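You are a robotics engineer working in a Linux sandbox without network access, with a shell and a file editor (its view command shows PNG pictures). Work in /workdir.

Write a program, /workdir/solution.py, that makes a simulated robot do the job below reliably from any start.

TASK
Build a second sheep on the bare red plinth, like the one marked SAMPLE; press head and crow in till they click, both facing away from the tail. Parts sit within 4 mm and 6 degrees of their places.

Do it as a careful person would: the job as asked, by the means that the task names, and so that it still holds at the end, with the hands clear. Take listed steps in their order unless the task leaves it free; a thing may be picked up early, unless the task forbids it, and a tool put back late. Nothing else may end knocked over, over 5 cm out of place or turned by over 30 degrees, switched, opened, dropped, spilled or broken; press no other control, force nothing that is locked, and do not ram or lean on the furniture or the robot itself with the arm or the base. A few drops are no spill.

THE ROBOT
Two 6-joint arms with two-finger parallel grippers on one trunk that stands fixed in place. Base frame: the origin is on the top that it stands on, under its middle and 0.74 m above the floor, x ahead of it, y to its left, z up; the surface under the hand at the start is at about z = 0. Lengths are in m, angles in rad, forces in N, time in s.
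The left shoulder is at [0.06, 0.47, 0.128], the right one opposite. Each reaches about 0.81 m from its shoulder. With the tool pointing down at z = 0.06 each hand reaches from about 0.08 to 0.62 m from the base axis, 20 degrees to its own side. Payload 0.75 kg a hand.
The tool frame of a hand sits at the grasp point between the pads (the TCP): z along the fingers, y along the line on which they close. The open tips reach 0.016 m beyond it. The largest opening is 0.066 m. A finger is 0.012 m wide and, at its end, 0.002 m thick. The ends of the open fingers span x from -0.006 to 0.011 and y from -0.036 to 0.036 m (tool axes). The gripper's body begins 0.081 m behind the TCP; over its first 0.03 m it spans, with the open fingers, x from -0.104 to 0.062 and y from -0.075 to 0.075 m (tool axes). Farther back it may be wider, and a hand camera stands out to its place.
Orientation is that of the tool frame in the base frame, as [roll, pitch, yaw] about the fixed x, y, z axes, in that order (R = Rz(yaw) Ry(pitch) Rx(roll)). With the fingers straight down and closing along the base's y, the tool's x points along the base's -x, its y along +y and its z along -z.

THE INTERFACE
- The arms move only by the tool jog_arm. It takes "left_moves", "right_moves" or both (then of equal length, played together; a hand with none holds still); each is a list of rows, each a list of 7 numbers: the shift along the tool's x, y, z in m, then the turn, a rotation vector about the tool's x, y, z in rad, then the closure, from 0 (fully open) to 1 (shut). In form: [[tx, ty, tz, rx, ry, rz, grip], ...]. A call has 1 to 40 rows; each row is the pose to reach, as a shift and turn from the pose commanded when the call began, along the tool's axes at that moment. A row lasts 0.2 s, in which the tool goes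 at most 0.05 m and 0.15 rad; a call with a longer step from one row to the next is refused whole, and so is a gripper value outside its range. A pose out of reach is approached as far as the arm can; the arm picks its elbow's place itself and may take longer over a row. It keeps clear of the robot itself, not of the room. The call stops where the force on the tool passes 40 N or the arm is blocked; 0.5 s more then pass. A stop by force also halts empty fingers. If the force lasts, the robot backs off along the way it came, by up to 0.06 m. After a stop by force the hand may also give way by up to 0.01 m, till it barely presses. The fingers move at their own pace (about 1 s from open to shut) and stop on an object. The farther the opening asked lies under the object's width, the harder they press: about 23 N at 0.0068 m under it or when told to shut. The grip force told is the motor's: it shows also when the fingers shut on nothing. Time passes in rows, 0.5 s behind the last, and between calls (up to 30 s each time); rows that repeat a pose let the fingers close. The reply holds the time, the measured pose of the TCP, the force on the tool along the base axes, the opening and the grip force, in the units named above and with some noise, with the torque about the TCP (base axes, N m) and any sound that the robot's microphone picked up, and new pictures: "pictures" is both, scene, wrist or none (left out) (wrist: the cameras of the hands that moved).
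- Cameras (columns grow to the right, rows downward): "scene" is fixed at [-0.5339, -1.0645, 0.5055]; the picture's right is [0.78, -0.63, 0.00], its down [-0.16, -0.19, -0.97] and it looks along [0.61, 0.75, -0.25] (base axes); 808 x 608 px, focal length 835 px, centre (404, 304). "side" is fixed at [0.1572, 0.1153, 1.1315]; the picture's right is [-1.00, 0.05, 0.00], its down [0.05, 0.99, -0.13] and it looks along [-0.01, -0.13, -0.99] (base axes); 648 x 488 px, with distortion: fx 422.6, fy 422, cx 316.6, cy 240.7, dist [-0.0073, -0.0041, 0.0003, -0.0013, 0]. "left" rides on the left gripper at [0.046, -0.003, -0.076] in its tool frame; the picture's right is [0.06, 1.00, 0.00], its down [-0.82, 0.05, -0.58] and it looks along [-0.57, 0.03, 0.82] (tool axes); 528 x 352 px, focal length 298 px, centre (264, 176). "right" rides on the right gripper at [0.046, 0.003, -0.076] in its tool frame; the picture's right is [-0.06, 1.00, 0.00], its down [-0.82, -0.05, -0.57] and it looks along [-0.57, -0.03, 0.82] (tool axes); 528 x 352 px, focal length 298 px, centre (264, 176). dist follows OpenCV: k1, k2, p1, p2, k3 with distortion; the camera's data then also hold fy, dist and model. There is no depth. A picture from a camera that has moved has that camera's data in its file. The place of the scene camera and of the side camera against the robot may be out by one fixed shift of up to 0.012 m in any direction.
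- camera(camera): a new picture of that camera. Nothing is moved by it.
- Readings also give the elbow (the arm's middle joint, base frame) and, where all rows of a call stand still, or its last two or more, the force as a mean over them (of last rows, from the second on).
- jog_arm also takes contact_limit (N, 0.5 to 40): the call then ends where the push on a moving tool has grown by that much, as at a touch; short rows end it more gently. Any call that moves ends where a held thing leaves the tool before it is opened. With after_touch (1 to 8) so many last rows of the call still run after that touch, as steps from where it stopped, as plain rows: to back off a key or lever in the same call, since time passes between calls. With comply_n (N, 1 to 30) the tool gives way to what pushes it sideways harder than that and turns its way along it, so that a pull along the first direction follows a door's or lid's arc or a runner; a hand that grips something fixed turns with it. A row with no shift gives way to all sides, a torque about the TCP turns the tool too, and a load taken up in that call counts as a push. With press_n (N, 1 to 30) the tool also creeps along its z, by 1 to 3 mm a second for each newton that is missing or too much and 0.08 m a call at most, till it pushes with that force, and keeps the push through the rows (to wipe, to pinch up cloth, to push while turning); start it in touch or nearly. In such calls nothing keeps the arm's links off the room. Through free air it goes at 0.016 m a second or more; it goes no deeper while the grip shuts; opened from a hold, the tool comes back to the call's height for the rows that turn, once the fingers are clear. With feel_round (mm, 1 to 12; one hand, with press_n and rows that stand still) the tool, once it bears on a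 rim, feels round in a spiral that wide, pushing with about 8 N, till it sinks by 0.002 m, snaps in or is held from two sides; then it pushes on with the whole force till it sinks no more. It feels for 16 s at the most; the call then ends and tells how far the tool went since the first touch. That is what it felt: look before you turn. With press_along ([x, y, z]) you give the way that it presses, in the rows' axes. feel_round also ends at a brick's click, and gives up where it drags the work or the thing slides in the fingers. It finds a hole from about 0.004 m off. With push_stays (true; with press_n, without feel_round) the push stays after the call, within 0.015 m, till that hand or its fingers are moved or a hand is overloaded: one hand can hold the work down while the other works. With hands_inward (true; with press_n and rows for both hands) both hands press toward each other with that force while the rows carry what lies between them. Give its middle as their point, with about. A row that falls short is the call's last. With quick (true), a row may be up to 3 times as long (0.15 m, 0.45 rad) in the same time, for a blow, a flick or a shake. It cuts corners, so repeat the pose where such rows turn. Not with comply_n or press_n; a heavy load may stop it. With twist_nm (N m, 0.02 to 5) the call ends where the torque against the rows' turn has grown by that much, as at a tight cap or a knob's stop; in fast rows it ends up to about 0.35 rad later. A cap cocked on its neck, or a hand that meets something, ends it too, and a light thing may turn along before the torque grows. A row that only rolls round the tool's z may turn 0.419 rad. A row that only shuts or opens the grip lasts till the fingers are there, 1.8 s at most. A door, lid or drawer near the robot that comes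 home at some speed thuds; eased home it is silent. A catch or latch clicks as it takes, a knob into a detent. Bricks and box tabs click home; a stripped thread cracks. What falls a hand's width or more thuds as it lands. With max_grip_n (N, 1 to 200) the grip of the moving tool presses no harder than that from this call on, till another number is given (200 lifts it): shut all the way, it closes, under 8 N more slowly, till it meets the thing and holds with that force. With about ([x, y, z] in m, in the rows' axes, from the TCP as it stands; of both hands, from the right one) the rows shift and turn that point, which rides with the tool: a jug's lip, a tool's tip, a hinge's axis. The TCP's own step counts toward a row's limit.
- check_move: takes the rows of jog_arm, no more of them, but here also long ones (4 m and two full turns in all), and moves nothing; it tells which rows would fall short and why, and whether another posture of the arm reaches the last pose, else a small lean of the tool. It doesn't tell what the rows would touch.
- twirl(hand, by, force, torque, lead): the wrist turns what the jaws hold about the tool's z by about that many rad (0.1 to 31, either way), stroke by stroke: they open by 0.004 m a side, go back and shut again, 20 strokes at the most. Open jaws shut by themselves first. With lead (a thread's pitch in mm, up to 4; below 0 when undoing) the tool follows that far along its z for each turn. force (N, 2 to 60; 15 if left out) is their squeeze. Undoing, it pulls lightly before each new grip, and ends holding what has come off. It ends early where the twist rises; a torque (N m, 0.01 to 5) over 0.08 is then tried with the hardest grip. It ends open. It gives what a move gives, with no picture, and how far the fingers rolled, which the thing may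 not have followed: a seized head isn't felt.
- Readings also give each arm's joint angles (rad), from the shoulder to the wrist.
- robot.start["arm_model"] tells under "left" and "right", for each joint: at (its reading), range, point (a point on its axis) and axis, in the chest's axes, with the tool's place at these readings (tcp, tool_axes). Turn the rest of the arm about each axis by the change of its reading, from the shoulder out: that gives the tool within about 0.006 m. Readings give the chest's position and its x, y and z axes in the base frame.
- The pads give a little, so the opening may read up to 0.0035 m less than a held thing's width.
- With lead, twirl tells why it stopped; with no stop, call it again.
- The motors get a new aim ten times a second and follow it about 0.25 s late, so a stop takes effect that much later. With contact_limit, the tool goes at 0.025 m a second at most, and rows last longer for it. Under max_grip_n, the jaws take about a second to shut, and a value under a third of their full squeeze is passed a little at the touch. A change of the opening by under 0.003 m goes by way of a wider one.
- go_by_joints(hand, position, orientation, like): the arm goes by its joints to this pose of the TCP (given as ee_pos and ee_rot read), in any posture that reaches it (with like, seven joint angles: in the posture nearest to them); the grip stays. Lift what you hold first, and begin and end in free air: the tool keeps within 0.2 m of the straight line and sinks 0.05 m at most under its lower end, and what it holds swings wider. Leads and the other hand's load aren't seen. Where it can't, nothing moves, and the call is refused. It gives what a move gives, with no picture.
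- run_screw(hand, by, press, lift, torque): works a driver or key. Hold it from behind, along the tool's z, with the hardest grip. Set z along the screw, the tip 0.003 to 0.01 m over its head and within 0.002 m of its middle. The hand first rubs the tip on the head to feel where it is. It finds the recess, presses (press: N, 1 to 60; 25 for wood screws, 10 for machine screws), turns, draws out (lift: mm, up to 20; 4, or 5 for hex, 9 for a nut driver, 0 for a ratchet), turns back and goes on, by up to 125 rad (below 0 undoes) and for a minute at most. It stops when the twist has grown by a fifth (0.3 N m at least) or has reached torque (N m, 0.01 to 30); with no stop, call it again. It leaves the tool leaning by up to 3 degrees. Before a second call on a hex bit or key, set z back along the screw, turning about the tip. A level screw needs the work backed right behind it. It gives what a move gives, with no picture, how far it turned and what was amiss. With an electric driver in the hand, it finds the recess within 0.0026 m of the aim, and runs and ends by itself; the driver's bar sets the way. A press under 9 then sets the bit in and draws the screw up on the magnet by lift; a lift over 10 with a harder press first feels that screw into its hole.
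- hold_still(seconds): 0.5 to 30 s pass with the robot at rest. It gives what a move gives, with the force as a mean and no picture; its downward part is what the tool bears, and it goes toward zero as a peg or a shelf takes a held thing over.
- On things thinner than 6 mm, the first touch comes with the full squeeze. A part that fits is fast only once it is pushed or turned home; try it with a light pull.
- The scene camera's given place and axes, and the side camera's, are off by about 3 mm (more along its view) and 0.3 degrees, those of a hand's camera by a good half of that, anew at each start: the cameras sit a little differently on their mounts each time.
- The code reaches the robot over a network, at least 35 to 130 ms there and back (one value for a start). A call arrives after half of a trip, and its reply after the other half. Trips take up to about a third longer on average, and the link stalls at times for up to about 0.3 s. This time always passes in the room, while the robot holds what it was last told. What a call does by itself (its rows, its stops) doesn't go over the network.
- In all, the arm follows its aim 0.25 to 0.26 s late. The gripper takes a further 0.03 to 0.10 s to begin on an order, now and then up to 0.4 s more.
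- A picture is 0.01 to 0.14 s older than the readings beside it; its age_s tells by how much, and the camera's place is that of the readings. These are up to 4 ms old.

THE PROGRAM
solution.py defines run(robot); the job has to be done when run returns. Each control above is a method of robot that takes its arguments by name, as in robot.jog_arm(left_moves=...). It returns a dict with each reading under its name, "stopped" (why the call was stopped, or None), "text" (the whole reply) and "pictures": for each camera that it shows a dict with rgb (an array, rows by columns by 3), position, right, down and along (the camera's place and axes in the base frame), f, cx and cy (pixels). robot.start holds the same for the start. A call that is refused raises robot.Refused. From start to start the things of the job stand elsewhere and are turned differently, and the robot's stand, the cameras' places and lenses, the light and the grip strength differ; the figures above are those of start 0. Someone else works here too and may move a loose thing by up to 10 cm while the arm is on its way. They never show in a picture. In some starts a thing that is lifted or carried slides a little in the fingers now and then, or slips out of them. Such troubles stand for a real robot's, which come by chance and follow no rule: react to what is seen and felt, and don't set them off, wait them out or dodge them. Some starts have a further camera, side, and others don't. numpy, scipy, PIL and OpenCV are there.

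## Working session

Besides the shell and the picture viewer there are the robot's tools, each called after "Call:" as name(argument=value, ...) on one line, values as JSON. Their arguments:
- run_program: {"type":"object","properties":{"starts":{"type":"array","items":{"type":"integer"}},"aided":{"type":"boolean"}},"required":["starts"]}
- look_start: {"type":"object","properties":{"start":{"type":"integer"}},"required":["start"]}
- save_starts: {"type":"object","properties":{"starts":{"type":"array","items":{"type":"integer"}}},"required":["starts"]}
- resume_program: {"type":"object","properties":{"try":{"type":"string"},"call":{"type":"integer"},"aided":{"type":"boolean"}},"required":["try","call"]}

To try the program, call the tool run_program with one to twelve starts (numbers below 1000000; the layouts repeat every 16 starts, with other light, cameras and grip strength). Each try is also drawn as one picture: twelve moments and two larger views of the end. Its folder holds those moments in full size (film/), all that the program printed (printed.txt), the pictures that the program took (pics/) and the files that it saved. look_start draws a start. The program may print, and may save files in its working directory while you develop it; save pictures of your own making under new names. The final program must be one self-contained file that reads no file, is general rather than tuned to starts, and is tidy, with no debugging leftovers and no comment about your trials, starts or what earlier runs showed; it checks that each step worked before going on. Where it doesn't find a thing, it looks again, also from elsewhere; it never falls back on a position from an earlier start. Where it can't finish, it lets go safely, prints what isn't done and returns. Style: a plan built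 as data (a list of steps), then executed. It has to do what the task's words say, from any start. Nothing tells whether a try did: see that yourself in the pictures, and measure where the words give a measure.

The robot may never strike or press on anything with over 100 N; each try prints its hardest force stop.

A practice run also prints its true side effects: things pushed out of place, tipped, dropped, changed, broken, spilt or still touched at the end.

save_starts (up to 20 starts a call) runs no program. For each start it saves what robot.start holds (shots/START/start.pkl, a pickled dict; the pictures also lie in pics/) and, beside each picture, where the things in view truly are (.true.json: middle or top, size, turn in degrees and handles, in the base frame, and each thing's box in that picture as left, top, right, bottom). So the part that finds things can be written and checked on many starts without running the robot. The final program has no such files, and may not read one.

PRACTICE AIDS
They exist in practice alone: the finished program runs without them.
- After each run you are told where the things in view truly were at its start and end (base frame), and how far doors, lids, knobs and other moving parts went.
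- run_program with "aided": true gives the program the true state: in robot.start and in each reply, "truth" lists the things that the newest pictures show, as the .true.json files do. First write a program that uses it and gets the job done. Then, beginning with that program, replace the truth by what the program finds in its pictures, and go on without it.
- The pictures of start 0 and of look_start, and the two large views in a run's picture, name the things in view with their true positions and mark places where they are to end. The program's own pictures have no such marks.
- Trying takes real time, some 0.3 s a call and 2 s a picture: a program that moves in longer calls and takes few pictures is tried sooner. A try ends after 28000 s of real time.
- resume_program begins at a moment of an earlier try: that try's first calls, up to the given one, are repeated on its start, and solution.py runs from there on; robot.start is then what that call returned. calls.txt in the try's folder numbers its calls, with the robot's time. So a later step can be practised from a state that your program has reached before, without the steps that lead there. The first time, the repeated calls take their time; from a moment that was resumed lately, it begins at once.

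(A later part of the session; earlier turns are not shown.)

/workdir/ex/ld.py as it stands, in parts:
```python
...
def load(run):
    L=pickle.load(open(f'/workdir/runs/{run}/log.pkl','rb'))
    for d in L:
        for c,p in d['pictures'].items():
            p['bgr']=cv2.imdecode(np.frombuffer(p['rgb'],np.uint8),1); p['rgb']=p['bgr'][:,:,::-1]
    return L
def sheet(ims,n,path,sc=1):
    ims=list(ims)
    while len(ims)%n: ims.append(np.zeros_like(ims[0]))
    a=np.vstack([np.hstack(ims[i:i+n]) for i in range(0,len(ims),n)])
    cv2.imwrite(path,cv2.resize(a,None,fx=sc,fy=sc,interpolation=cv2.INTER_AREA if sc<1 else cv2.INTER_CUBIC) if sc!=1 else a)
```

```bash
cd /workdir; cat src/d_vision.py; cat ex/base.py
```

```text
# ------------------------------------------------------------------ vision
# Colours are measured against the grey of the table: lightness, log(R/G), log(G/B).

COLOURS = {
    "black": ((-1, 0.5), (-0.4, 0.3), (-0.4, 0.35)),
    "hole": ((-1, 0.42), (-9, 9), (-9, 9)),
    "red": ((0.1, 9), (0.62, 9), (-0.5, 0.5)),
    "wood": ((0.33, 9), (0.1, 0.55), (0.24, 0.95)),
    "brown": ((0.13, 0.8), (0.25, 0.85), (0.1, 0.7)),
    "yellow": ((0.3, 9), (0.1, 0.7), (0.72, 9)),
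    "wool": ((0.72, 9), (-0.02, 0.16), (0.05, 0.3)),
}
SOFTNESS = {"wool": (0.1, 0.02, 0.025)}


def likeness(colour, rgb):
    logs = np.log(np.maximum(rgb, 0) + 0.03)
    features = rgb.mean(-1), logs[..., 0] - logs[..., 1], logs[..., 1] - logs[..., 2]
    like = 1
    for value, (low, high), soft in zip(features, COLOURS[colour], SOFTNESS.get(colour, (0.07, 0.05, 0.05))):
        like = like * np.clip(0.5 + np.minimum(value - low, high - value) / (4 * soft), 0, 1)
    return like


class View:
    """A picture, balanced on the table's grey, with the camera's pose T."""

    def __init__(self, picture, T, grey=None):
        self.T, self.f = T, picture["f"]
        self.centre = np.array([picture["cx"], picture["cy"]]) - 0.5
        raw = np.asarray(picture["rgb"], np.float32)[..., :3]
        self.size = np.array(raw.shape[1::-1])
        self.grey = self.table_grey(raw, grey)
        self.rgb = raw / self.grey
        self.smooth = cv2.GaussianBlur(self.rgb, (0, 0), 0.7)
        self.free = np.ones(raw.shape[:2], np.uint8)
        self.maps = {}

    @staticmethod
    def table_grey(raw, known):
        pixels = cv2.blur(raw, (3, 3))[::4, ::4].reshape(-1, 3) + 1
        light, tint = pixels.mean(1), np.diff(np.log(pixels))
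        typical = np.zeros(2) if known is None else np.diff(np.log(known))
        bright = light > 0.45 * np.percentile(light, 90)
        for width in (0.25, 0.12, 0.06) if known is None else (0.06,):
            plain = bright & (np.abs(tint - typical).max(1) < width)
            if plain.sum() < 300:
                return np.full(3, 130, np.float32) if known is None else known
            typical = np.median(tint[plain], axis=0)
        return np.median(pixels[plain], axis=0).astype(np.float32)

    def project(self, points):
        """Pixels of points given in the camera's frame."""
        return points[..., :2] / np.maximum(points[..., 2:], 0.002) * self.f + self.centre

    def pixels(self, points):
        return self.project(apply(inv(self.T), points))

    def ray(self, pixel):
        return unit(np.r_[(pixel - self.centre) / self.f, 1]) @ self.T[:3, :3].T

    def read(self, image, pixels):
        """Nearest values of a one-channel image; 0 outside the picture."""
        inside = ((pixels > 0) & (pixels < self.size - 1)).all(-1)
        u = np.rint(pixels * inside[..., None]).astype(np.intp)
        return image[u[..., 1], u[..., 0]] * inside

    def paint(self, image, solid, T, value):
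        """Fill in the outline of a solid whose pose in the camera's frame is T."""
        points = apply(T, solid.points)
        if points[:, 2].min() > 0.002:
            outline = cv2.convexHull(self.project(points).clip(-4000, 4000).astype(np.float32))
            cv2.fillConvexPoly(image, np.rint(outline * 8).astype(np.int32), value, shift=3)

    def like(self, colour):
        if colour not in self.maps:
            self.maps[colour] = likeness(colour, self.smooth).astype(np.float32)
        return self.maps[colour]


@dataclass
class Edges:
    """Contour samples: model points, outward normals and places in the picture, colours."""
    points: np.ndarray
    normals: np.ndarray
    pixels: np.ndarray
    colours: np.ndarray


def contour(shape, T, view, others=()):
    """The visible colour borders of a shape whose pose in the camera's frame is T."""
    found = []
    for solid in shape.solids:
        seen = apply(T, solid.points)
        if seen[:, 2].min() < 0.01:
            continue
        uv = view.project(seen)
        ring = cv2.convexHull(uv.astype(np.float32), returnPoints=False)[:, 0]
        sides = uv[np.roll(ring, -1)] - uv[ring]
        ends = np.r_[0, norm(sides).cumsum()]
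        n = int(np.clip(ends[-1] / 3.5, 6, 220))
        along = (np.arange(n) + 0.5) / n * ends[-1]
        k = np.searchsorted(ends, along) - 1
        t = ((along - ends[k]) / (ends[k + 1] - ends[k]))[:, None]
        points = solid.points[ring[k]] * (1 - t) + solid.points[np.roll(ring, -1)[k]] * t
        found.append((points, unit(sides[k, ::-1] * [1, -1]), np.full(n, solid.colour, "U8")))
    if not found:
        return Edges(np.zeros((0, 3)), np.zeros((0, 2)), np.zeros((0, 2)), np.zeros(0, "U8"))
    points, normals, colours = (np.concatenate(c) for c in zip(*found))
    seen = apply(T, points)
    pixels = view.project(seen)
    keep = np.ones(len(points), bool)
    for step in (-2, 3):
        keep &= view.read(view.free, pixels + step * normals) > 0
    beyond = np.c_[(pixels + 2 * normals - view.centre) / view.f, np.ones(len(points))] * 3
    for owner, place in [(shape, T), *others]:
        back = inv(place)
        for solid in owner.solids:
            if solid.colour != "hole":
                keep[keep] = ~solid.hides(back[:3, 3], apply(back, seen[keep]))
                same = keep & ((colours == solid.colour) | (colours == "hole") & (solid.colour == "black"))
                keep[same] = ~solid.hides(back[:3, 3], apply(back, beyond[same]))
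    return Edges(points[keep], normals[keep], pixels[keep], colours[keep])


def find_edges(view, edges, reach):
    """For each sample the offset of the matching edge along its normal, and its strength."""
    steps = np.arange(-reach - 2.5, reach + 2.6, 0.5)
    grid = (edges.pixels[:, None] + steps[:, None] * edges.normals[:, None]).astype(np.float32)
    line = cv2.remap(view.smooth, grid, None, cv2.INTER_LINEAR, borderMode=cv2.BORDER_REPLICATE)
    inside, outside, slope = line[:, :-8], line[:, 8:], line[:, 5:-3] - line[:, 3:-5]
    sharp, fits = norm(slope) / 3 ** 0.5, np.zeros(inside.shape[:2])
    for colour in set(edges.colours):
        k = edges.colours == colour
        fits[k] = likeness(colour, inside[k])
        if colour in ("black", "hole"):
            sharp[k] = slope[k].mean(-1).clip(0)
        else:
            fits[k] *= 1 - (0.5 if colour == "wool" else 0.8) * likeness(colour, outside[k])
    steps = steps[4:-4]
    strength = (fits * sharp / (0.3 + np.minimum(inside.mean(-1), outside.mean(-1))))[:, 1:-1]
    strength *= (sharp[:, 1:-1] >= sharp[:, :-2]) & (sharp[:, 1:-1] > sharp[:, 2:])
    strength *= view.read(view.free, grid[:, 5:-5])
    best = (np.sqrt(strength) * np.exp(-0.5 * (steps[1:-1] / reach) ** 2)).argmax(1)
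    rows = np.arange(len(best))
    a, b, c = (sharp[rows, best + i] for i in range(3))
    offset = steps[best + 1] + 0.25 * ((c - a) / np.maximum(2 * b - a - c, 1e-6)).clip(-1, 1)
    return offset, np.clip(strength[rows, best] / 0.06 - 0.3, 0, 1)


def edge_equations(shape, T, view, reach, others=()):
    """Normal equations for a nudge of T; also the share and number of samples that fit."""
    edges = contour(shape, T, view, others)
    if len(edges.points) < 4:
        return np.zeros((6, 6)), np.zeros(6), 0, 0
    offset, weight = find_edges(view, edges, reach)
    seen = apply(T, edges.points)
    push = np.c_[edges.normals, -(edges.normals * seen[:, :2]).sum(1) / seen[:, 2]] * view.f / seen[:, 2:]
    push = push @ T[:3, :3]
    J = np.c_[np.cross(edges.points, push), push]
    matched = (weight * (np.abs(offset) < 1.3)).sum()
    weight = weight / (1 + (offset / (0.25 * reach)) ** 2) / (0.6 + 0.25 * reach) ** 2
    return J.T @ (J * weight[:, None]), J.T @ (weight * offset), matched, len(offset)


def spread(degrees, millimetres):
    """A 6 x 6 covariance of a nudge."""
    return np.diag(np.r_[np.ones(3) * degrees * DEG, np.ones(3) * millimetres * MM] ** 2)


def carry(T):
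    """Takes a nudge of A to the equal nudge of A @ T."""
    R, p = T[:3, :3].T, T[:3, 3]
    return np.block([[R, np.zeros((3, 3))], [-R @ np.cross(np.eye(3), p), R]])


CAMERA_DOUBT = spread(0.15, 0.7)


@dataclass
class Fit:
    T: np.ndarray
    covariance: np.ndarray
    matched: float
    samples: int
    sightings: list

    @property
    def support(self):
        return self.matched / (self.samples + 8)


def fit_pose(shape, T, views, doubt, reaches=(10, 6, 4, 3, 2, 2), others=(), camera_doubt=CAMERA_DOUBT):
    """Refine the pose T of a shape on its edges in some views; doubt is T's covariance."""
    start, own = T, [np.zeros(6) for _ in views]
    prior = np.linalg.inv(doubt)
    for reach in reaches:
        H, g = prior.copy(), prior @ between(T, start)
        terms, sightings, matched, samples = [], [], 0, 0
        for view, extra in zip(views, own):
            back = inv(view.T)
            seen = nudge(back @ T, extra)
            Hv, gv, m, n = edge_equations(shape, seen, view, reach, [(s, back @ P) for s, P in others])
            A = carry(back @ T)
            K = np.linalg.inv(Hv + np.linalg.inv(A @ camera_doubt @ A.T))
            gv = gv + Hv @ extra
            H, g = H + Hv - Hv @ K @ Hv, g + gv - Hv @ K @ gv
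            terms.append((K, Hv, gv))
            sightings.append((view, seen, Hv, gv - Hv @ extra, m / (n + 8)))
            matched, samples = matched + m, samples + n
        step = np.linalg.solve(H, g)
        own = [K @ (gv - Hv @ step) for K, Hv, gv in terms]
        T = nudge(T, step)
    return Fit(T, np.linalg.inv(H), matched, samples, sightings)
import numpy as np, cv2, pickle, time
from scipy.spatial.transform import Rotation as Rot
def rz(a): c,s=np.cos(a),np.sin(a); return np.array([[c,-s,0],[s,c,0],[0,0,1.]])
def ry(a): c,s=np.cos(a),np.sin(a); return np.array([[c,0,s],[0,1.,0],[-s,0,c]])
def rx(a): c,s=np.cos(a),np.sin(a); return np.array([[1.,0,0],[0,c,-s],[0,s,c]])
def pose(R=np.eye(3),p=(0,0,0)):
    T=np.eye(4);T[:3,:3]=R;T[:3,3]=p;return T
def inv(T): return pose(T[:3,:3].T,-T[:3,:3].T@T[:3,3])
def rotvec(R): return Rot.from_matrix(R).as_rotvec()
def expr(v): return Rot.from_rotvec(v).as_matrix()
def unit(v): v=np.asarray(v,float); return v/np.linalg.norm(v)
L1,L2,L3,A0=0.3059,0.3,0.1997,0.1959
SH={'left':np.array([.06,.47,.128]),'right':np.array([.06,-.47,.128])}
SG={'left':np.array([-1,1,1,-1,1,-1.]),'right':np.ones(6)}
LO=np.array([-3.054,-1.815,.035,-3.054,-1.83,-3.054]);HI=np.array([3.054,1.2217,3.107,3.054,2.199,3.054])
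def fk(h,q):
    R1=rz(q[0]); e=SH[h]+R1@ry(q[1]+A0)@[0,0,L1]; R2=R1@ry(q[1]+q[2]); w=e+R2[:,2]*L2
    R=R2@rz(q[3])@ry(q[4])@rz(q[5]); return pose(R,w+R[:,2]*L3)
def ik(h,T,m=0.05):
    w=T[:3,3]-L3*T[:3,2]-SH[h]; r=np.hypot(w[0],w[1]); d=np.linalg.norm(w)
    c=(d*d-L1*L1-L2*L2)/(2*L1*L2)
    if abs(c)>0.985: return None
    b=np.arccos(c); a=np.arctan2(r,w[2])-np.arctan2(L2*np.sin(b),L1+L2*c)
    q=np.zeros(6); q[0]=np.arctan2(w[1],w[0]); q[1]=a-A0; q[2]=b+A0
    M=(rz(q[0])@ry(q[1]+q[2])).T@T[:3,:3]
    q[4]=np.arccos(M[2,2]); q[3]=np.arctan2(M[1,2],M[0,2]); q[5]=np.arctan2(M[2,1],-M[2,0])
    if (q<LO+m).any() or (q>HI-m).any(): return None
    return q
def rpose(r,h): return pose(Rot.from_euler('xyz',r[h+'_ee_rot']).as_matrix(),r[h+'_ee_pos'])
def rq(r,h): return np.array(r[h+'_joint angles'])[[0,1,3,4,5,6]]*SG[h]
def campose(p): return pose(np.stack([p['right'],p['down'],p['along']],1),p['position'])
DOWN=np.diag([-1.,1,-1])
class X:
    def __init__(s,robot):
        s.r=robot; s.last=robot.start; s.log=[]
        s.cmd={h:rpose(robot.start,h) for h in SH}; s.grip={h:0. for h in SH}
        s.cam={h:inv(s.cmd[h])@campose(robot.start['pictures'][h]) for h in SH}
        s.rec('start',robot.start)
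    def rec(s,tag,r):
        d={k:v for k,v in r.items() if k!='pictures'}
        d['pictures']={c:{k:(cv2.imencode('.png',v[:,:,::-1])[1].tobytes() if k=='rgb' else v) for k,v in p.items()} for c,p in (r.get('pictures') or {}).items()}
        d['tag']=tag; d['cmd']={h:s.cmd[h].copy() for h in SH}; s.log.append(d)
    def save(s): pickle.dump(s.log,open('log.pkl','wb'))
    def path(s,h,Ts,tag='',pictures='none',**kw):
        for i in range(0,len(Ts),40):
            ch=Ts[i:i+40]; I=inv(s.cmd[h]); rows=[]
            for T in ch:
                D=I@T; rows.append([*map(float,D[:3,3]),*map(float,rotvec(D[:3,:3])),s.grip[h]])
            r=s.r.jog_arm(**{h+'_moves':rows},pictures=pictures if i+40>=len(Ts) else 'none',**kw)
            s.cmd[h]=ch[-1]; s.last=r; s.rec(tag,r)
            if r['stopped']: print('STOP',tag,r['stopped']); break
        return r
    def line(s,h,T,step=.03,rs=.12,hold=1,**kw):
        A=s.cmd[h]; v=rotvec(A[:3,:3].T@T[:3,:3]); d=T[:3,3]-A[:3,3]
        n=int(max(1,np.ceil(np.linalg.norm(d)/step),np.ceil(np.linalg.norm(v)/rs)))
        return s.path(h,[pose(A[:3,:3]@expr(v*k/n),A[:3,3]+d*k/n) for k in range(1,n+1)]+[T]*hold,**kw)
    def jline(s,h,T,hold=1,**kw):
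        a=ik(h,s.cmd[h],0); b=ik(h,T,0); n=1
        while True:
            Ts=[fk(h,a+(b-a)*k/n) for k in range(n+1)]
            if all(np.linalg.norm(P[:3,3]-Q[:3,3])<.035 and np.linalg.norm(rotvec(P[:3,:3].T@Q[:3,:3]))<.13 for P,Q in zip(Ts,Ts[1:])): break
            n+=1
        return s.path(h,Ts[1:]+[T]*hold,**kw)
    def view(s,h,target,dist,R):
        C=pose(R)@s.cam[h]
        return pose(R,np.array(target)-dist*C[:3,2]-C[:3,3])
```

```bash
cd /workdir; cat ex/ld.py ex/shp.py ex/fing.py ex/cal0.py ex/e2.py; ls runs ex v | head -150
```

```text
import sys; sys.path.insert(0,'/workdir/ex')
from base import *
np.set_printoptions(suppress=True,linewidth=200,precision=3)
def load(run):
    L=pickle.load(open(f'/workdir/runs/{run}/log.pkl','rb'))
    for d in L:
        for c,p in d['pictures'].items():
            p['bgr']=cv2.imdecode(np.frombuffer(p['rgb'],np.uint8),1); p['rgb']=p['bgr'][:,:,::-1]
    return L
def sheet(ims,n,path,sc=1):
    ims=list(ims)
    while len(ims)%n: ims.append(np.zeros_like(ims[0]))
    a=np.vstack([np.hstack(ims[i:i+n]) for i in range(0,len(ims),n)])
    cv2.imwrite(path,cv2.resize(a,None,fx=sc,fy=sc,interpolation=cv2.INTER_AREA if sc<1 else cv2.INTER_CUBIC) if sc!=1 else a)
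import sys; sys.path.insert(0,'/workdir/ex')
import ld, base, pickle
from ld import load, sheet
for f in ('a_geometry','b_shapes','d_vision'): exec(open(f'/workdir/src/{f}.py').read())
def draw(view,items,sc=3,crop=None,gam=.7,reach=3):
    im=(255*np.clip(view.rgb*.6,0,1)**gam).astype(np.uint8)[:,:,::-1]; im=cv2.resize(im,None,fx=sc,fy=sc,interpolation=cv2.INTER_CUBIC); U=[]
    for sh,T in items:
        e=contour(sh,T,view)
        if not len(e.points): continue
        o,w=find_edges(view,e,reach); U.append(e.pixels)
        for u,a,b in zip(e.pixels,o,w): cv2.circle(im,tuple(np.rint(((u+.5)*sc-.5)*8).astype(int)),8,(0,255,0) if b>.3 and abs(a)<1.3 else (0,0,255),-1,cv2.LINE_AA,3)
    if crop:
        U=np.vstack(U) if U else np.array([[264,176]]); c=(U.min(0)+U.max(0))/2; x,y=np.clip((c-crop/2).astype(int),0,view.size-crop)*sc; im=im[y:y+crop*sc,x:x+crop*sc]
    return np.ascontiguousarray(im)
def finger(p,gap):
    out=[]
    for s in(-1,1):
        c=[[x,s*(gap*500+y),z] for z,xs,ys in((p['zt'],(p['x0'],p['x1']),(p['yi0'],p['yo0'])),(-30,(p['xm0'],p['xm1']),(p['yi1'],p['yo1']))) for x in xs for y in ys]
        out.append(Solid('black',c))
    return Shape(out)
def bulge(gap):
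    out=[]
    for s in(-1,1):
        g=gap*500
        out.append(Solid('black',[[x,s*(g+y),z] for z,xs,ys in((-30,(-20,20),(2,20)),(-42,(-23,25),(2.5,23)),(-47,(-25,29),(3,23)),(-58,(-28,30),(3,23)),(-85,(-20,20),(3,23))) for x in xs for y in ys]))
    return Shape(out)
def shape_fit(make,p,free,obs,rounds=(8,5,3,3,2,2,2),sig=3.,doubt=spread(10,10),camd=CAMERA_DOUBT):
    """obs: list of groups dict(T, views); joint fit of shape params, group poses and per view nudges"""
    p=dict(p); p0=dict(p); n=len(free)
    for g in obs: g.setdefault('own',[np.zeros(6) for _ in g['views']]); g['T0']=g['T']
    N=n+sum(6+6*len(g['views']) for g in obs)
    for reach in rounds:
        H=np.zeros((N,N)); b=np.zeros(N); H[:n,:n]=np.eye(n)/sig**2; b[:n]=[(p0[k]-p[k])/sig**2 for k in free]; a=n; cache={}; tot=[]
        for g in obs:
            P=np.linalg.inv(g.get('doubt',doubt)); H[a:a+6,a:a+6]+=P; b[a:a+6]+=P@between(g['T'],g['T0']); g['a']=a; a+=6
            for v,own in zip(g['views'],g['own']):
                key=getattr(v,'arg',None)
                mk=lambda q:make(q) if key is None else make(q,key)
                if key not in cache: cache[key]=(mk(p),[mk({**p,k:p[k]+.05}) for k in free])
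                sh,ds=cache[key]; T=nudge(inv(v.T)@g['T'],own); e=contour(sh,T,v)
                A=carry(inv(v.T)@g['T']); P=np.linalg.inv(A@camd@A.T); H[a:a+6,a:a+6]+=P; b[a:a+6]-=P@own
                if len(e.points)>3:
                    o,w=find_edges(v,e,reach); tot.append((w*(abs(o)<1.3)).mean()); g['res']=np.median(abs(o[w>.3]))
                    seen=apply(T,e.points); push=np.c_[e.normals,-(e.normals*seen[:,:2]).sum(1)/seen[:,2]]*v.f/seen[:,2:]@T[:3,:3]; J6=np.c_[np.cross(e.points,push),push]
                    # move each sample with the vertices that span its tangent plane
                    own_s=np.argmin([abs(s.distance(e.points))+(e.colours!=s.colour) for s in sh.solids],0); Js=np.zeros((len(o),n))
                    for i,s in enumerate(sh.solids):
                        k=np.where(own_s==i)[0]
                        if not len(k): continue
                        tri=ConvexHull(s.points).simplices; V=s.points[tri]; E1,E2=V[:,1]-V[:,0],V[:,2]-V[:,0]; Nn=np.cross(E1,E2); ok=norm(Nn)>1e-12; tri,V,E1,E2,Nn=tri[ok],V[ok],E1[ok],E2[ok],Nn[ok]
                        M=np.linalg.inv(np.stack([E1,E2,unit(Nn)],2)); c=np.einsum('tij,ktj->kti',M,e.points[k][:,None]-V[None,:,0]); bar=np.concatenate([1-c[...,:2].sum(-1,keepdims=True),c[...,:2]],-1)
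                        best=(abs(c[...,2])*1e3+(-bar).clip(0).sum(-1)).argmin(1); bw=bar[np.arange(len(k)),best]
                        for j,d in enumerate(ds): Js[k,j]=(np.einsum('kv,kvj->kj',bw,(d.solids[i].points-s.points)[tri[best]])*push[k]).sum(1)/.05
                    J=np.zeros((len(o),N)); J[:,:n]=Js; J[:,g['a']:g['a']+6]=J6; J[:,a:a+6]=J6
                    w=w/(1+(o/(.25*reach))**2)/(.6+.25*reach)**2; H+=J.T@(J*w[:,None]); b+=J.T@(w*o)
                a+=6
        x=np.linalg.solve(H,b); a=n
        for k,d in zip(free,x): p[k]+=d
        for g in obs:
            g['T']=nudge(g['T'],x[a:a+6]); a+=6
            for own in g['own']: own+=x[a:a+6]; a+=6
    sd=np.sqrt(np.diag(np.linalg.inv(H)))
    print('support',np.round(tot,2)); print(', '.join(f'{k}={p[k]:.2f}({s:.2f})' for k,s in zip(free,sd)))
    return p
def seen(g): return [nudge(inv(v.T)@g['T'],o) for v,o in zip(g['views'],g['own'])]
from shp import *
import glob
obs=[]
for f in sorted(glob.glob('/workdir/shots/*/start.pkl')):
    d=pickle.load(open(f,'rb'))
    for h in('left','right'):
        p=d['pictures'][h]; v=View(p,np.eye(4)); v.arg=.066; v.free[200:]=0 if 0 else 1
        obs.append(dict(T=inv(base.campose(p))@base.rpose(d,h),views=[v],doubt=spread(.17,1.7),h=h))
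L=load('006_start11'); T=inv(base.campose(L[0]['pictures']['left']))@base.rpose(L[0],'left'); vs=[]
for i in(48,49,50,52):
    v=View(L[i]['pictures']['left'],np.eye(4)); v.arg=L[i]['left_finger_gap']; vs.append(v)
obs.append(dict(T=T,views=vs,doubt=spread(.17,1.7)))
for g in obs:
    for v in g['views']:
        for s in bulge(v.arg).solids: v.paint(v.free,s,g['T'],0)
        v.free=cv2.erode(v.free,np.ones((25,25),np.uint8))
p=dict(zt=16,x0=-2,x1=10,yi0=0,yo0=2,xm0=-17,xm1=19,yi1=2,yo1=18)
p=shape_fit(finger,p,list(p),obs,rounds=(14,10,8,5,3,2,2),camd=spread(.001,.01))
for h in('left','right'):
    e=np.array([between(g['T0'],g['T']) for g in obs if g.get('h')==h]); print(h,e.mean(0)*1e3,e.std(0)*1e3)
sheet([draw(v,[(finger(p,v.arg),g['T']),(bulge(v.arg),g['T'])],1) for g in obs[-3:] for v in g['views']],3,'/workdir/v/a.png')
from fit0 import *
D=pickle.load(open('/workdir/v/D11.pkl','rb'))[:23]
def frames(h,q):
    R1=rz(q[0]); e=SH[h]+R1@ry(q[1]+A0)@[0,0,L1]; R2=R1@ry(q[1]+q[2]); w=e+R2[:,2]*L2; R3=R2@rz(q[3]); R=R3@ry(q[4])@rz(q[5])
    return np.array([[0,0,1],R1[:,1],R1[:,1],R2[:,2],R3[:,1],R[:,2]]),np.array([SH[h],SH[h],e,w,w,w]),pose(R,w+R[:,2]*L3)
def grav(h,q):
    A,P,T=frames(h,q); e,w=P[2],P[3]
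    ms=[(.8,(P[1]+e)/2,1),(.35,e+(w-e)*.35,2),(.42,e+(w-e)*.85,3),(.1,w+T[:3,2]*.05,4),(.65,(T@[-.008,0,-.1,1])[:3],5)]
    return np.array([sum(m*np.cross(c-P[j],[0,0,-9.81])@A[j] for m,c,k in ms if k>=j) for j in range(6)])
if __name__=='__main__':
  for mode in range(4):
    def res(v):
        o=[]
        for q,Tr,T in D:
            q=ik('left',Tr,0); g=grav('left',q)
            dq=v[:6].copy()
            if mode>=1: dq+=v[12:18]*g*.01
            if mode>=2: dq+=v[18:24]*np.tanh(g/.05)*.01
            M=fk('left',q+dq)@pose(expr(v[6:9]),v[9:12])
            if mode>=3: M=pose(expr(v[24:27]),v[27:30])@M
            o.append(np.r_[(M[:3,3]-T[:3,3])*1e3,np.degrees(rotvec(M[:3,:3]@T[:3,:3].T))*3])
        return np.array(o)
    r=least_squares(lambda v:np.r_[res(v).ravel(),v[:6]*10,v[6:9]*100,v[9:12]*300,v[12:24]*.1,v[24:]*10],np.zeros(30))
    v=r.x; print(mode,res(v).std(0)/[1,1,1,3,3,3],'\n off',np.degrees(v[:6]),np.degrees(v[6:9]),v[9:12]*1e3,'\n flex',v[12:18],v[18:24],np.degrees(v[24:27]),v[27:]*1e3)
  for (q,_,_),e in zip(D,res(v)): print(q,grav('left',q).round(2),(e/[1,1,1,3,3,3]).round(2))
def lookR(az,el,roll=0):
    # camera looks toward azimuth az, el from vertical; roll 0: small camera below
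    return rz(az)@ry(-el)@rz(roll)@ry(np.radians(35))@DOWN
def run(robot):
    x=X(robot); t0=time.time(); rng=np.random.default_rng(1)
    def sync(h,T):
        r=robot.go_by_joints(hand=h,position=list(map(float,T[:3,3])),orientation=list(map(float,Rot.from_matrix(T[:3,:3]).as_euler('xyz')))); x.cmd[h]=T; x.rec('sync',r); print(r['text'][-400:])
    def shot(h,P,dist,R,tag,zmin=.06):
        Tt=x.view(h,P,dist,R); q=ik(h,Tt)
        low=min((Tt@c)[2] for c in([-.11,0,-.1,1],[.065,0,-.08,1],[0,.075,-.08,1],[0,-.075,-.08,1]))
        if q is None or Tt[2,3]<zmin or low<zmin or q[1]<-.25 or abs(q[4])<.3: print('skip',tag); return
        if x.cmd[h][2,3]<.12 and np.linalg.norm(x.cmd[h][:3,3]-Tt[:3,3])>.1: x.line(h,x.cmd[h]@pose(p=[0,0,-.03]))
        x.jline(h,Tt,tag=tag,pictures='wrist',hold=2)
    try:
        x.line('right',pose(DOWN,[.26,-.13,.3]))
        x.jline('right',pose(DOWN,[.35,-.47,.34]))
        sync('right',pose(DOWN,[.35,-.4,.34])); h='left'; sync(h,pose(DOWN,[.25,.2,.25]))
        for az,el,roll in((-1,.5,0),(-2.2,.5,0),(.4,.6,0),(1.3,.6,0),(-.7,.3,0),(-1,.9,0),(2.0,.5,0)): shot(h,[.189,.092,.04],.24,lookR(az,el,roll),'plinth')
        for az,el in((-1.1,.35),(-1.1,.7),(-1.1,1.05),(-.3,.9),(.3,.7),(-2.,.9),(-2.6,.65),(1.2,.45),(-3.3,.45)): shot(h,[.297,.009,.018],.15,lookR(az,el),'head',.05)
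        x.jline(h,pose(lookR(-1,.8),[.3,.05,.16]))
        for az,el in((-1.2,.9),(-.8,1.0),(-1.6,1.05)): shot(h,[.305,-.1,.02],.2,lookR(az,el),'block')
        x.jline(h,pose(DOWN,[.35,.15,.22]))
        for az,el in((-.5,.5),(-1.5,.7),(.8,.7),(2.,.5)): shot(h,[.275,.24,.04],.26,lookR(az,el),'rack',.13)
        for az,el in((-.5,.3),(-.5,.9),(-1.7,.7),(.8,.7),(2.,.5)): shot(h,[.46,.243,.04],.2,lookR(az,el),'body',.1)
        x.jline(h,pose(DOWN,[.4,.15,.22]))
        for az,el in((0,1.5),(.3,1.3),(-.6,1.4),(-1.2,1.3),(-.6,1.)): shot(h,[.59,.07,.165],.19,lookR(az,el),'sample',.1)
        x.jline(h,pose(DOWN,[.35,.25,.22]))
        x.jline('right',pose(DOWN,[.3,-.12,.27]))
        Tt=x.view(h,[.3,-.12,.32],.3,lookR(-1.57,1.57)); x.jline(h,Tt,tag='other',pictures='wrist',hold=2)
        for yaw,g in((1.57,0),(1.57,1),(3.1,1),(1.57,.5)):
            x.grip['right']=g
            x.jline('right',pose(rz(min(yaw,2.3))@DOWN,[.3,-.12,.27]),hold=6)
            r=robot.camera(camera='left'); r2=dict(x.last); r2['pictures']=r['pictures']; x.rec('other',r2); print(list(r))
        x.jline('right',pose(DOWN,[.35,-.4,.34]))
        x.jline(h,pose(DOWN,[.3,.2,.22]))
        for g in(.3,.6,.8,1,0):
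            x.grip[h]=g; r=x.line(h,x.cmd[h],tag='fingers',hold=0,pictures='wrist'); print(g,r['left_finger_gap'],r['left_finger_force'],r['time'])
        for h,box in(('left',([.2,0,.17],[.42,.25,.25])),('right',([.2,-.3,.29],[.42,-.05,.33]))):
            n=0
            while n<25:
                Tt=pose(rz(rng.uniform(-1,1))@ry(rng.uniform(-.5,.2))@rx(rng.uniform(-.3,.3))@DOWN,rng.uniform(*box)); q=ik(h,Tt,.15)
                if q is None or q[1]<-.1 or q[2]<.6: continue
                x.jline(h,Tt,tag='fr_'+h,hold=0); n+=1
                for k in range(2):
                    q=q+rng.choice([-1,1],6)*rng.uniform(.3,1,6)*np.array([.015,.05,.035,.025,.025,.025]); x.jline(h,fk(h,q),tag='fr_'+h,hold=0)
            x.jline(h,pose(DOWN,[.35,.3 if h=='left' else -.4,.32]))
    finally:
        x.save(); print('wall',time.time()-t0)
ex:
base.py
cal0.py
cal1.py
cal2.py
cal3.py
dist0.py
e1.py
e2.py
fing.py
fit0.py
fr0.py
ld.py
shp.py

runs:
002_start5
004_start11
005_start11
006_start11

v:
D11.pkl
a.png
b.png
scene0.png
scene1.png
scene2.png
scene3.png
side0.png
side1.png
side2.png
side3.png
```

View /workdir/start0/pics/000_scene.png

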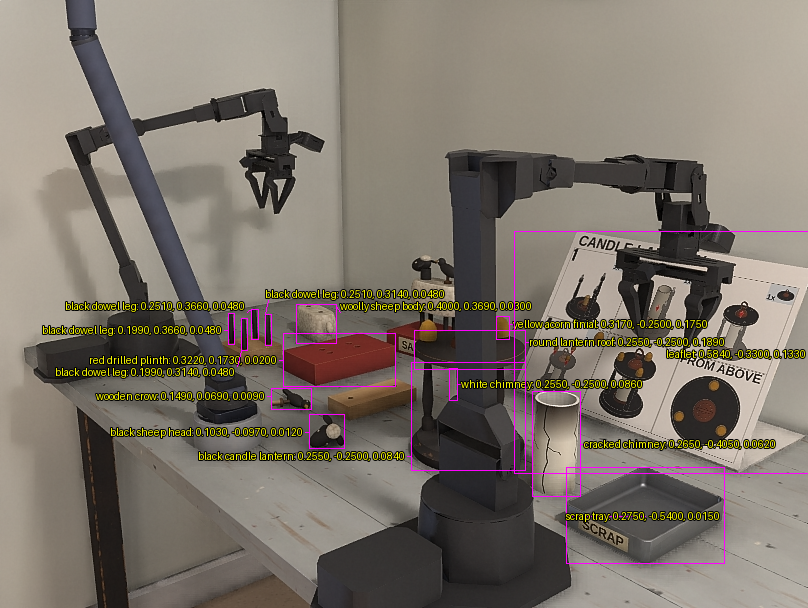

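```bash
cd /workdir; cat > ex/t.py <<'E'
from ld import *
L=load('005_start11')
print([(i,d['tag']) for i,d in enumerate(L) if d['pictures']])
sheet([d['pictures']['left']['bgr'] for d in L if d['tag']=='crow' and 'left' in d['pictures']][:9],3,'v/a.png')
L=load('006_start11')
sheet([L[i]['pictures']['left']['bgr'] for i in (10,11,12,13,14,15,16,31,32,33,34,19)],3,'v/b.png')
E
python ex/t.py; cat shots/11/pics/*left.true.json | head -c 3000
```

```text
[(0, 'start'), (4, 'plinth'), (5, 'plinth'), (6, 'plinth'), (7, 'plinth'), (8, 'plinth'), (9, 'plinth'), (10, 'plinth'), (11, 'plinth'), (12, 'plinth'), (13, 'plinth'), (14, 'plinth'), (15, 'plinth'), (16, 'plinth'), (17, 'plinth'), (18, 'plinth'), (19, 'plinth'), (20, 'plinth'), (21, 'plinth'), (22, 'plinth'), (23, 'plinth'), (24, 'plinth'), (25, 'plinth'), (26, 'plinth'), (27, 'plinth'), (28, 'step'), (31, 'step'), (33, 'step'), (36, 'step'), (38, 'step'), (41, 'step'), (43, 'step'), (46, 'step'), (48, 'step'), (51, 'step'), (53, 'step'), (56, 'step'), (58, 'step'), (60, 'crow'), (61, 'crow'), (62, 'crow'), (63, 'crow'), (64, 'crow'), (65, 'crow'), (66, 'crow'), (67, 'crow')]
{"time_s": 0.0, "things": [{"name": "red drilled plinth", "centre": [0.189, 0.092, 0.02], "size": [0.18, 0.11, 0.04], "yaw": 90.0, "tilt": 0, "foot_top_z": [0.0, 0.04]}, {"name": "black dowel leg", "centre": [0.249, 0.266, 0.048], "size": [0.01, 0.01, 0.08], "yaw": -90.0, "tilt": 0, "foot_top_z": [0.008, 0.088]}, {"name": "black dowel leg", "centre": [0.301, 0.266, 0.048], "size": [0.01, 0.01, 0.08], "yaw": -90.0, "tilt": 0, "foot_top_z": [0.008, 0.088], "box": [193, 23, 209, 44]}, {"name": "black dowel leg", "centre": [0.249, 0.214, 0.048], "size": [0.01, 0.01, 0.08], "yaw": -90.0, "tilt": 0, "foot_top_z": [0.008, 0.088]}, {"name": "black dowel leg",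 "centre": [0.301, 0.214, 0.048], "size": [0.01, 0.01, 0.08], "yaw": -90.0, "tilt": 0, "foot_top_z": [0.008, 0.088], "box": [140, 18, 164, 39]}, {"name": "woolly sheep body", "centre": [0.46, 0.243, 0.03], "size": [0.135, 0.057, 0.06], "yaw": -169.0, "tilt": 0, "foot_top_z": [0.0, 0.06], "box": [163, 101, 213, 188]}, {"name": "black sheep head", "centre": [0.297, 0.009, 0.012], "size": [0.048, 0.054, 0.062], "yaw": 165.0, "tilt": 67, "foot_top_z": [-0.032, 0.056]}, {"name": "wooden crow", "centre": [0.392, 0.127, 0.008], "size": [0.08, 0.018, 0.062], "yaw": 33.0, "tilt": 87, "foot_top_z": [-0.007, 0.023], "box": [67, 70, 125, 104]}, {"name": "yellow acorn finial", "centre": [0.274, -0.296, 0.175], "size": [0.025, 0.025, 0.031], "yaw": -90.0, "tilt": 0, "foot_top_z": [0.16, 0.191]}, {"name": "round lantern roof", "centre": [0.305, -0.35, 0.189], "size": [0.156, 0.156, 0.079], "yaw": -90.0, "tilt": 0, "foot_top_z": [0.15, 0.229]}, {"name": "yellow acorn finial", "centre": [0.367, -0.35, 0.175], "size": [0.025, 0.025, 0.031], "yaw": -90.0, "tilt": 0, "foot_top_z": [0.16, 0.191]}, {"name": "finished sample sheep", "centre": [0.592, 0.058, 0.097], "size": [0.18, 0.11, 0.194], "yaw": -79.0, "tilt": 0, "foot_top_z": [0.0, 0.194], "box": [0, 172, 148, 264]}, {"name": "white chimney", "centre": [0.305, -0.35, 0.086], "size": [0.056, 0.056, 0.124], "yaw": -90.0, "tilt": 0, "foot_top_z": [0.024, 0.148]}, {"name": "black candle lantern", "centre": [0.305, -0.35, 0.084], "size": [0.164, 0.164, 0.168], "yaw": -90.0, "tilt": 0, "foot_top_z": [0.0, 0.169]}]}
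```

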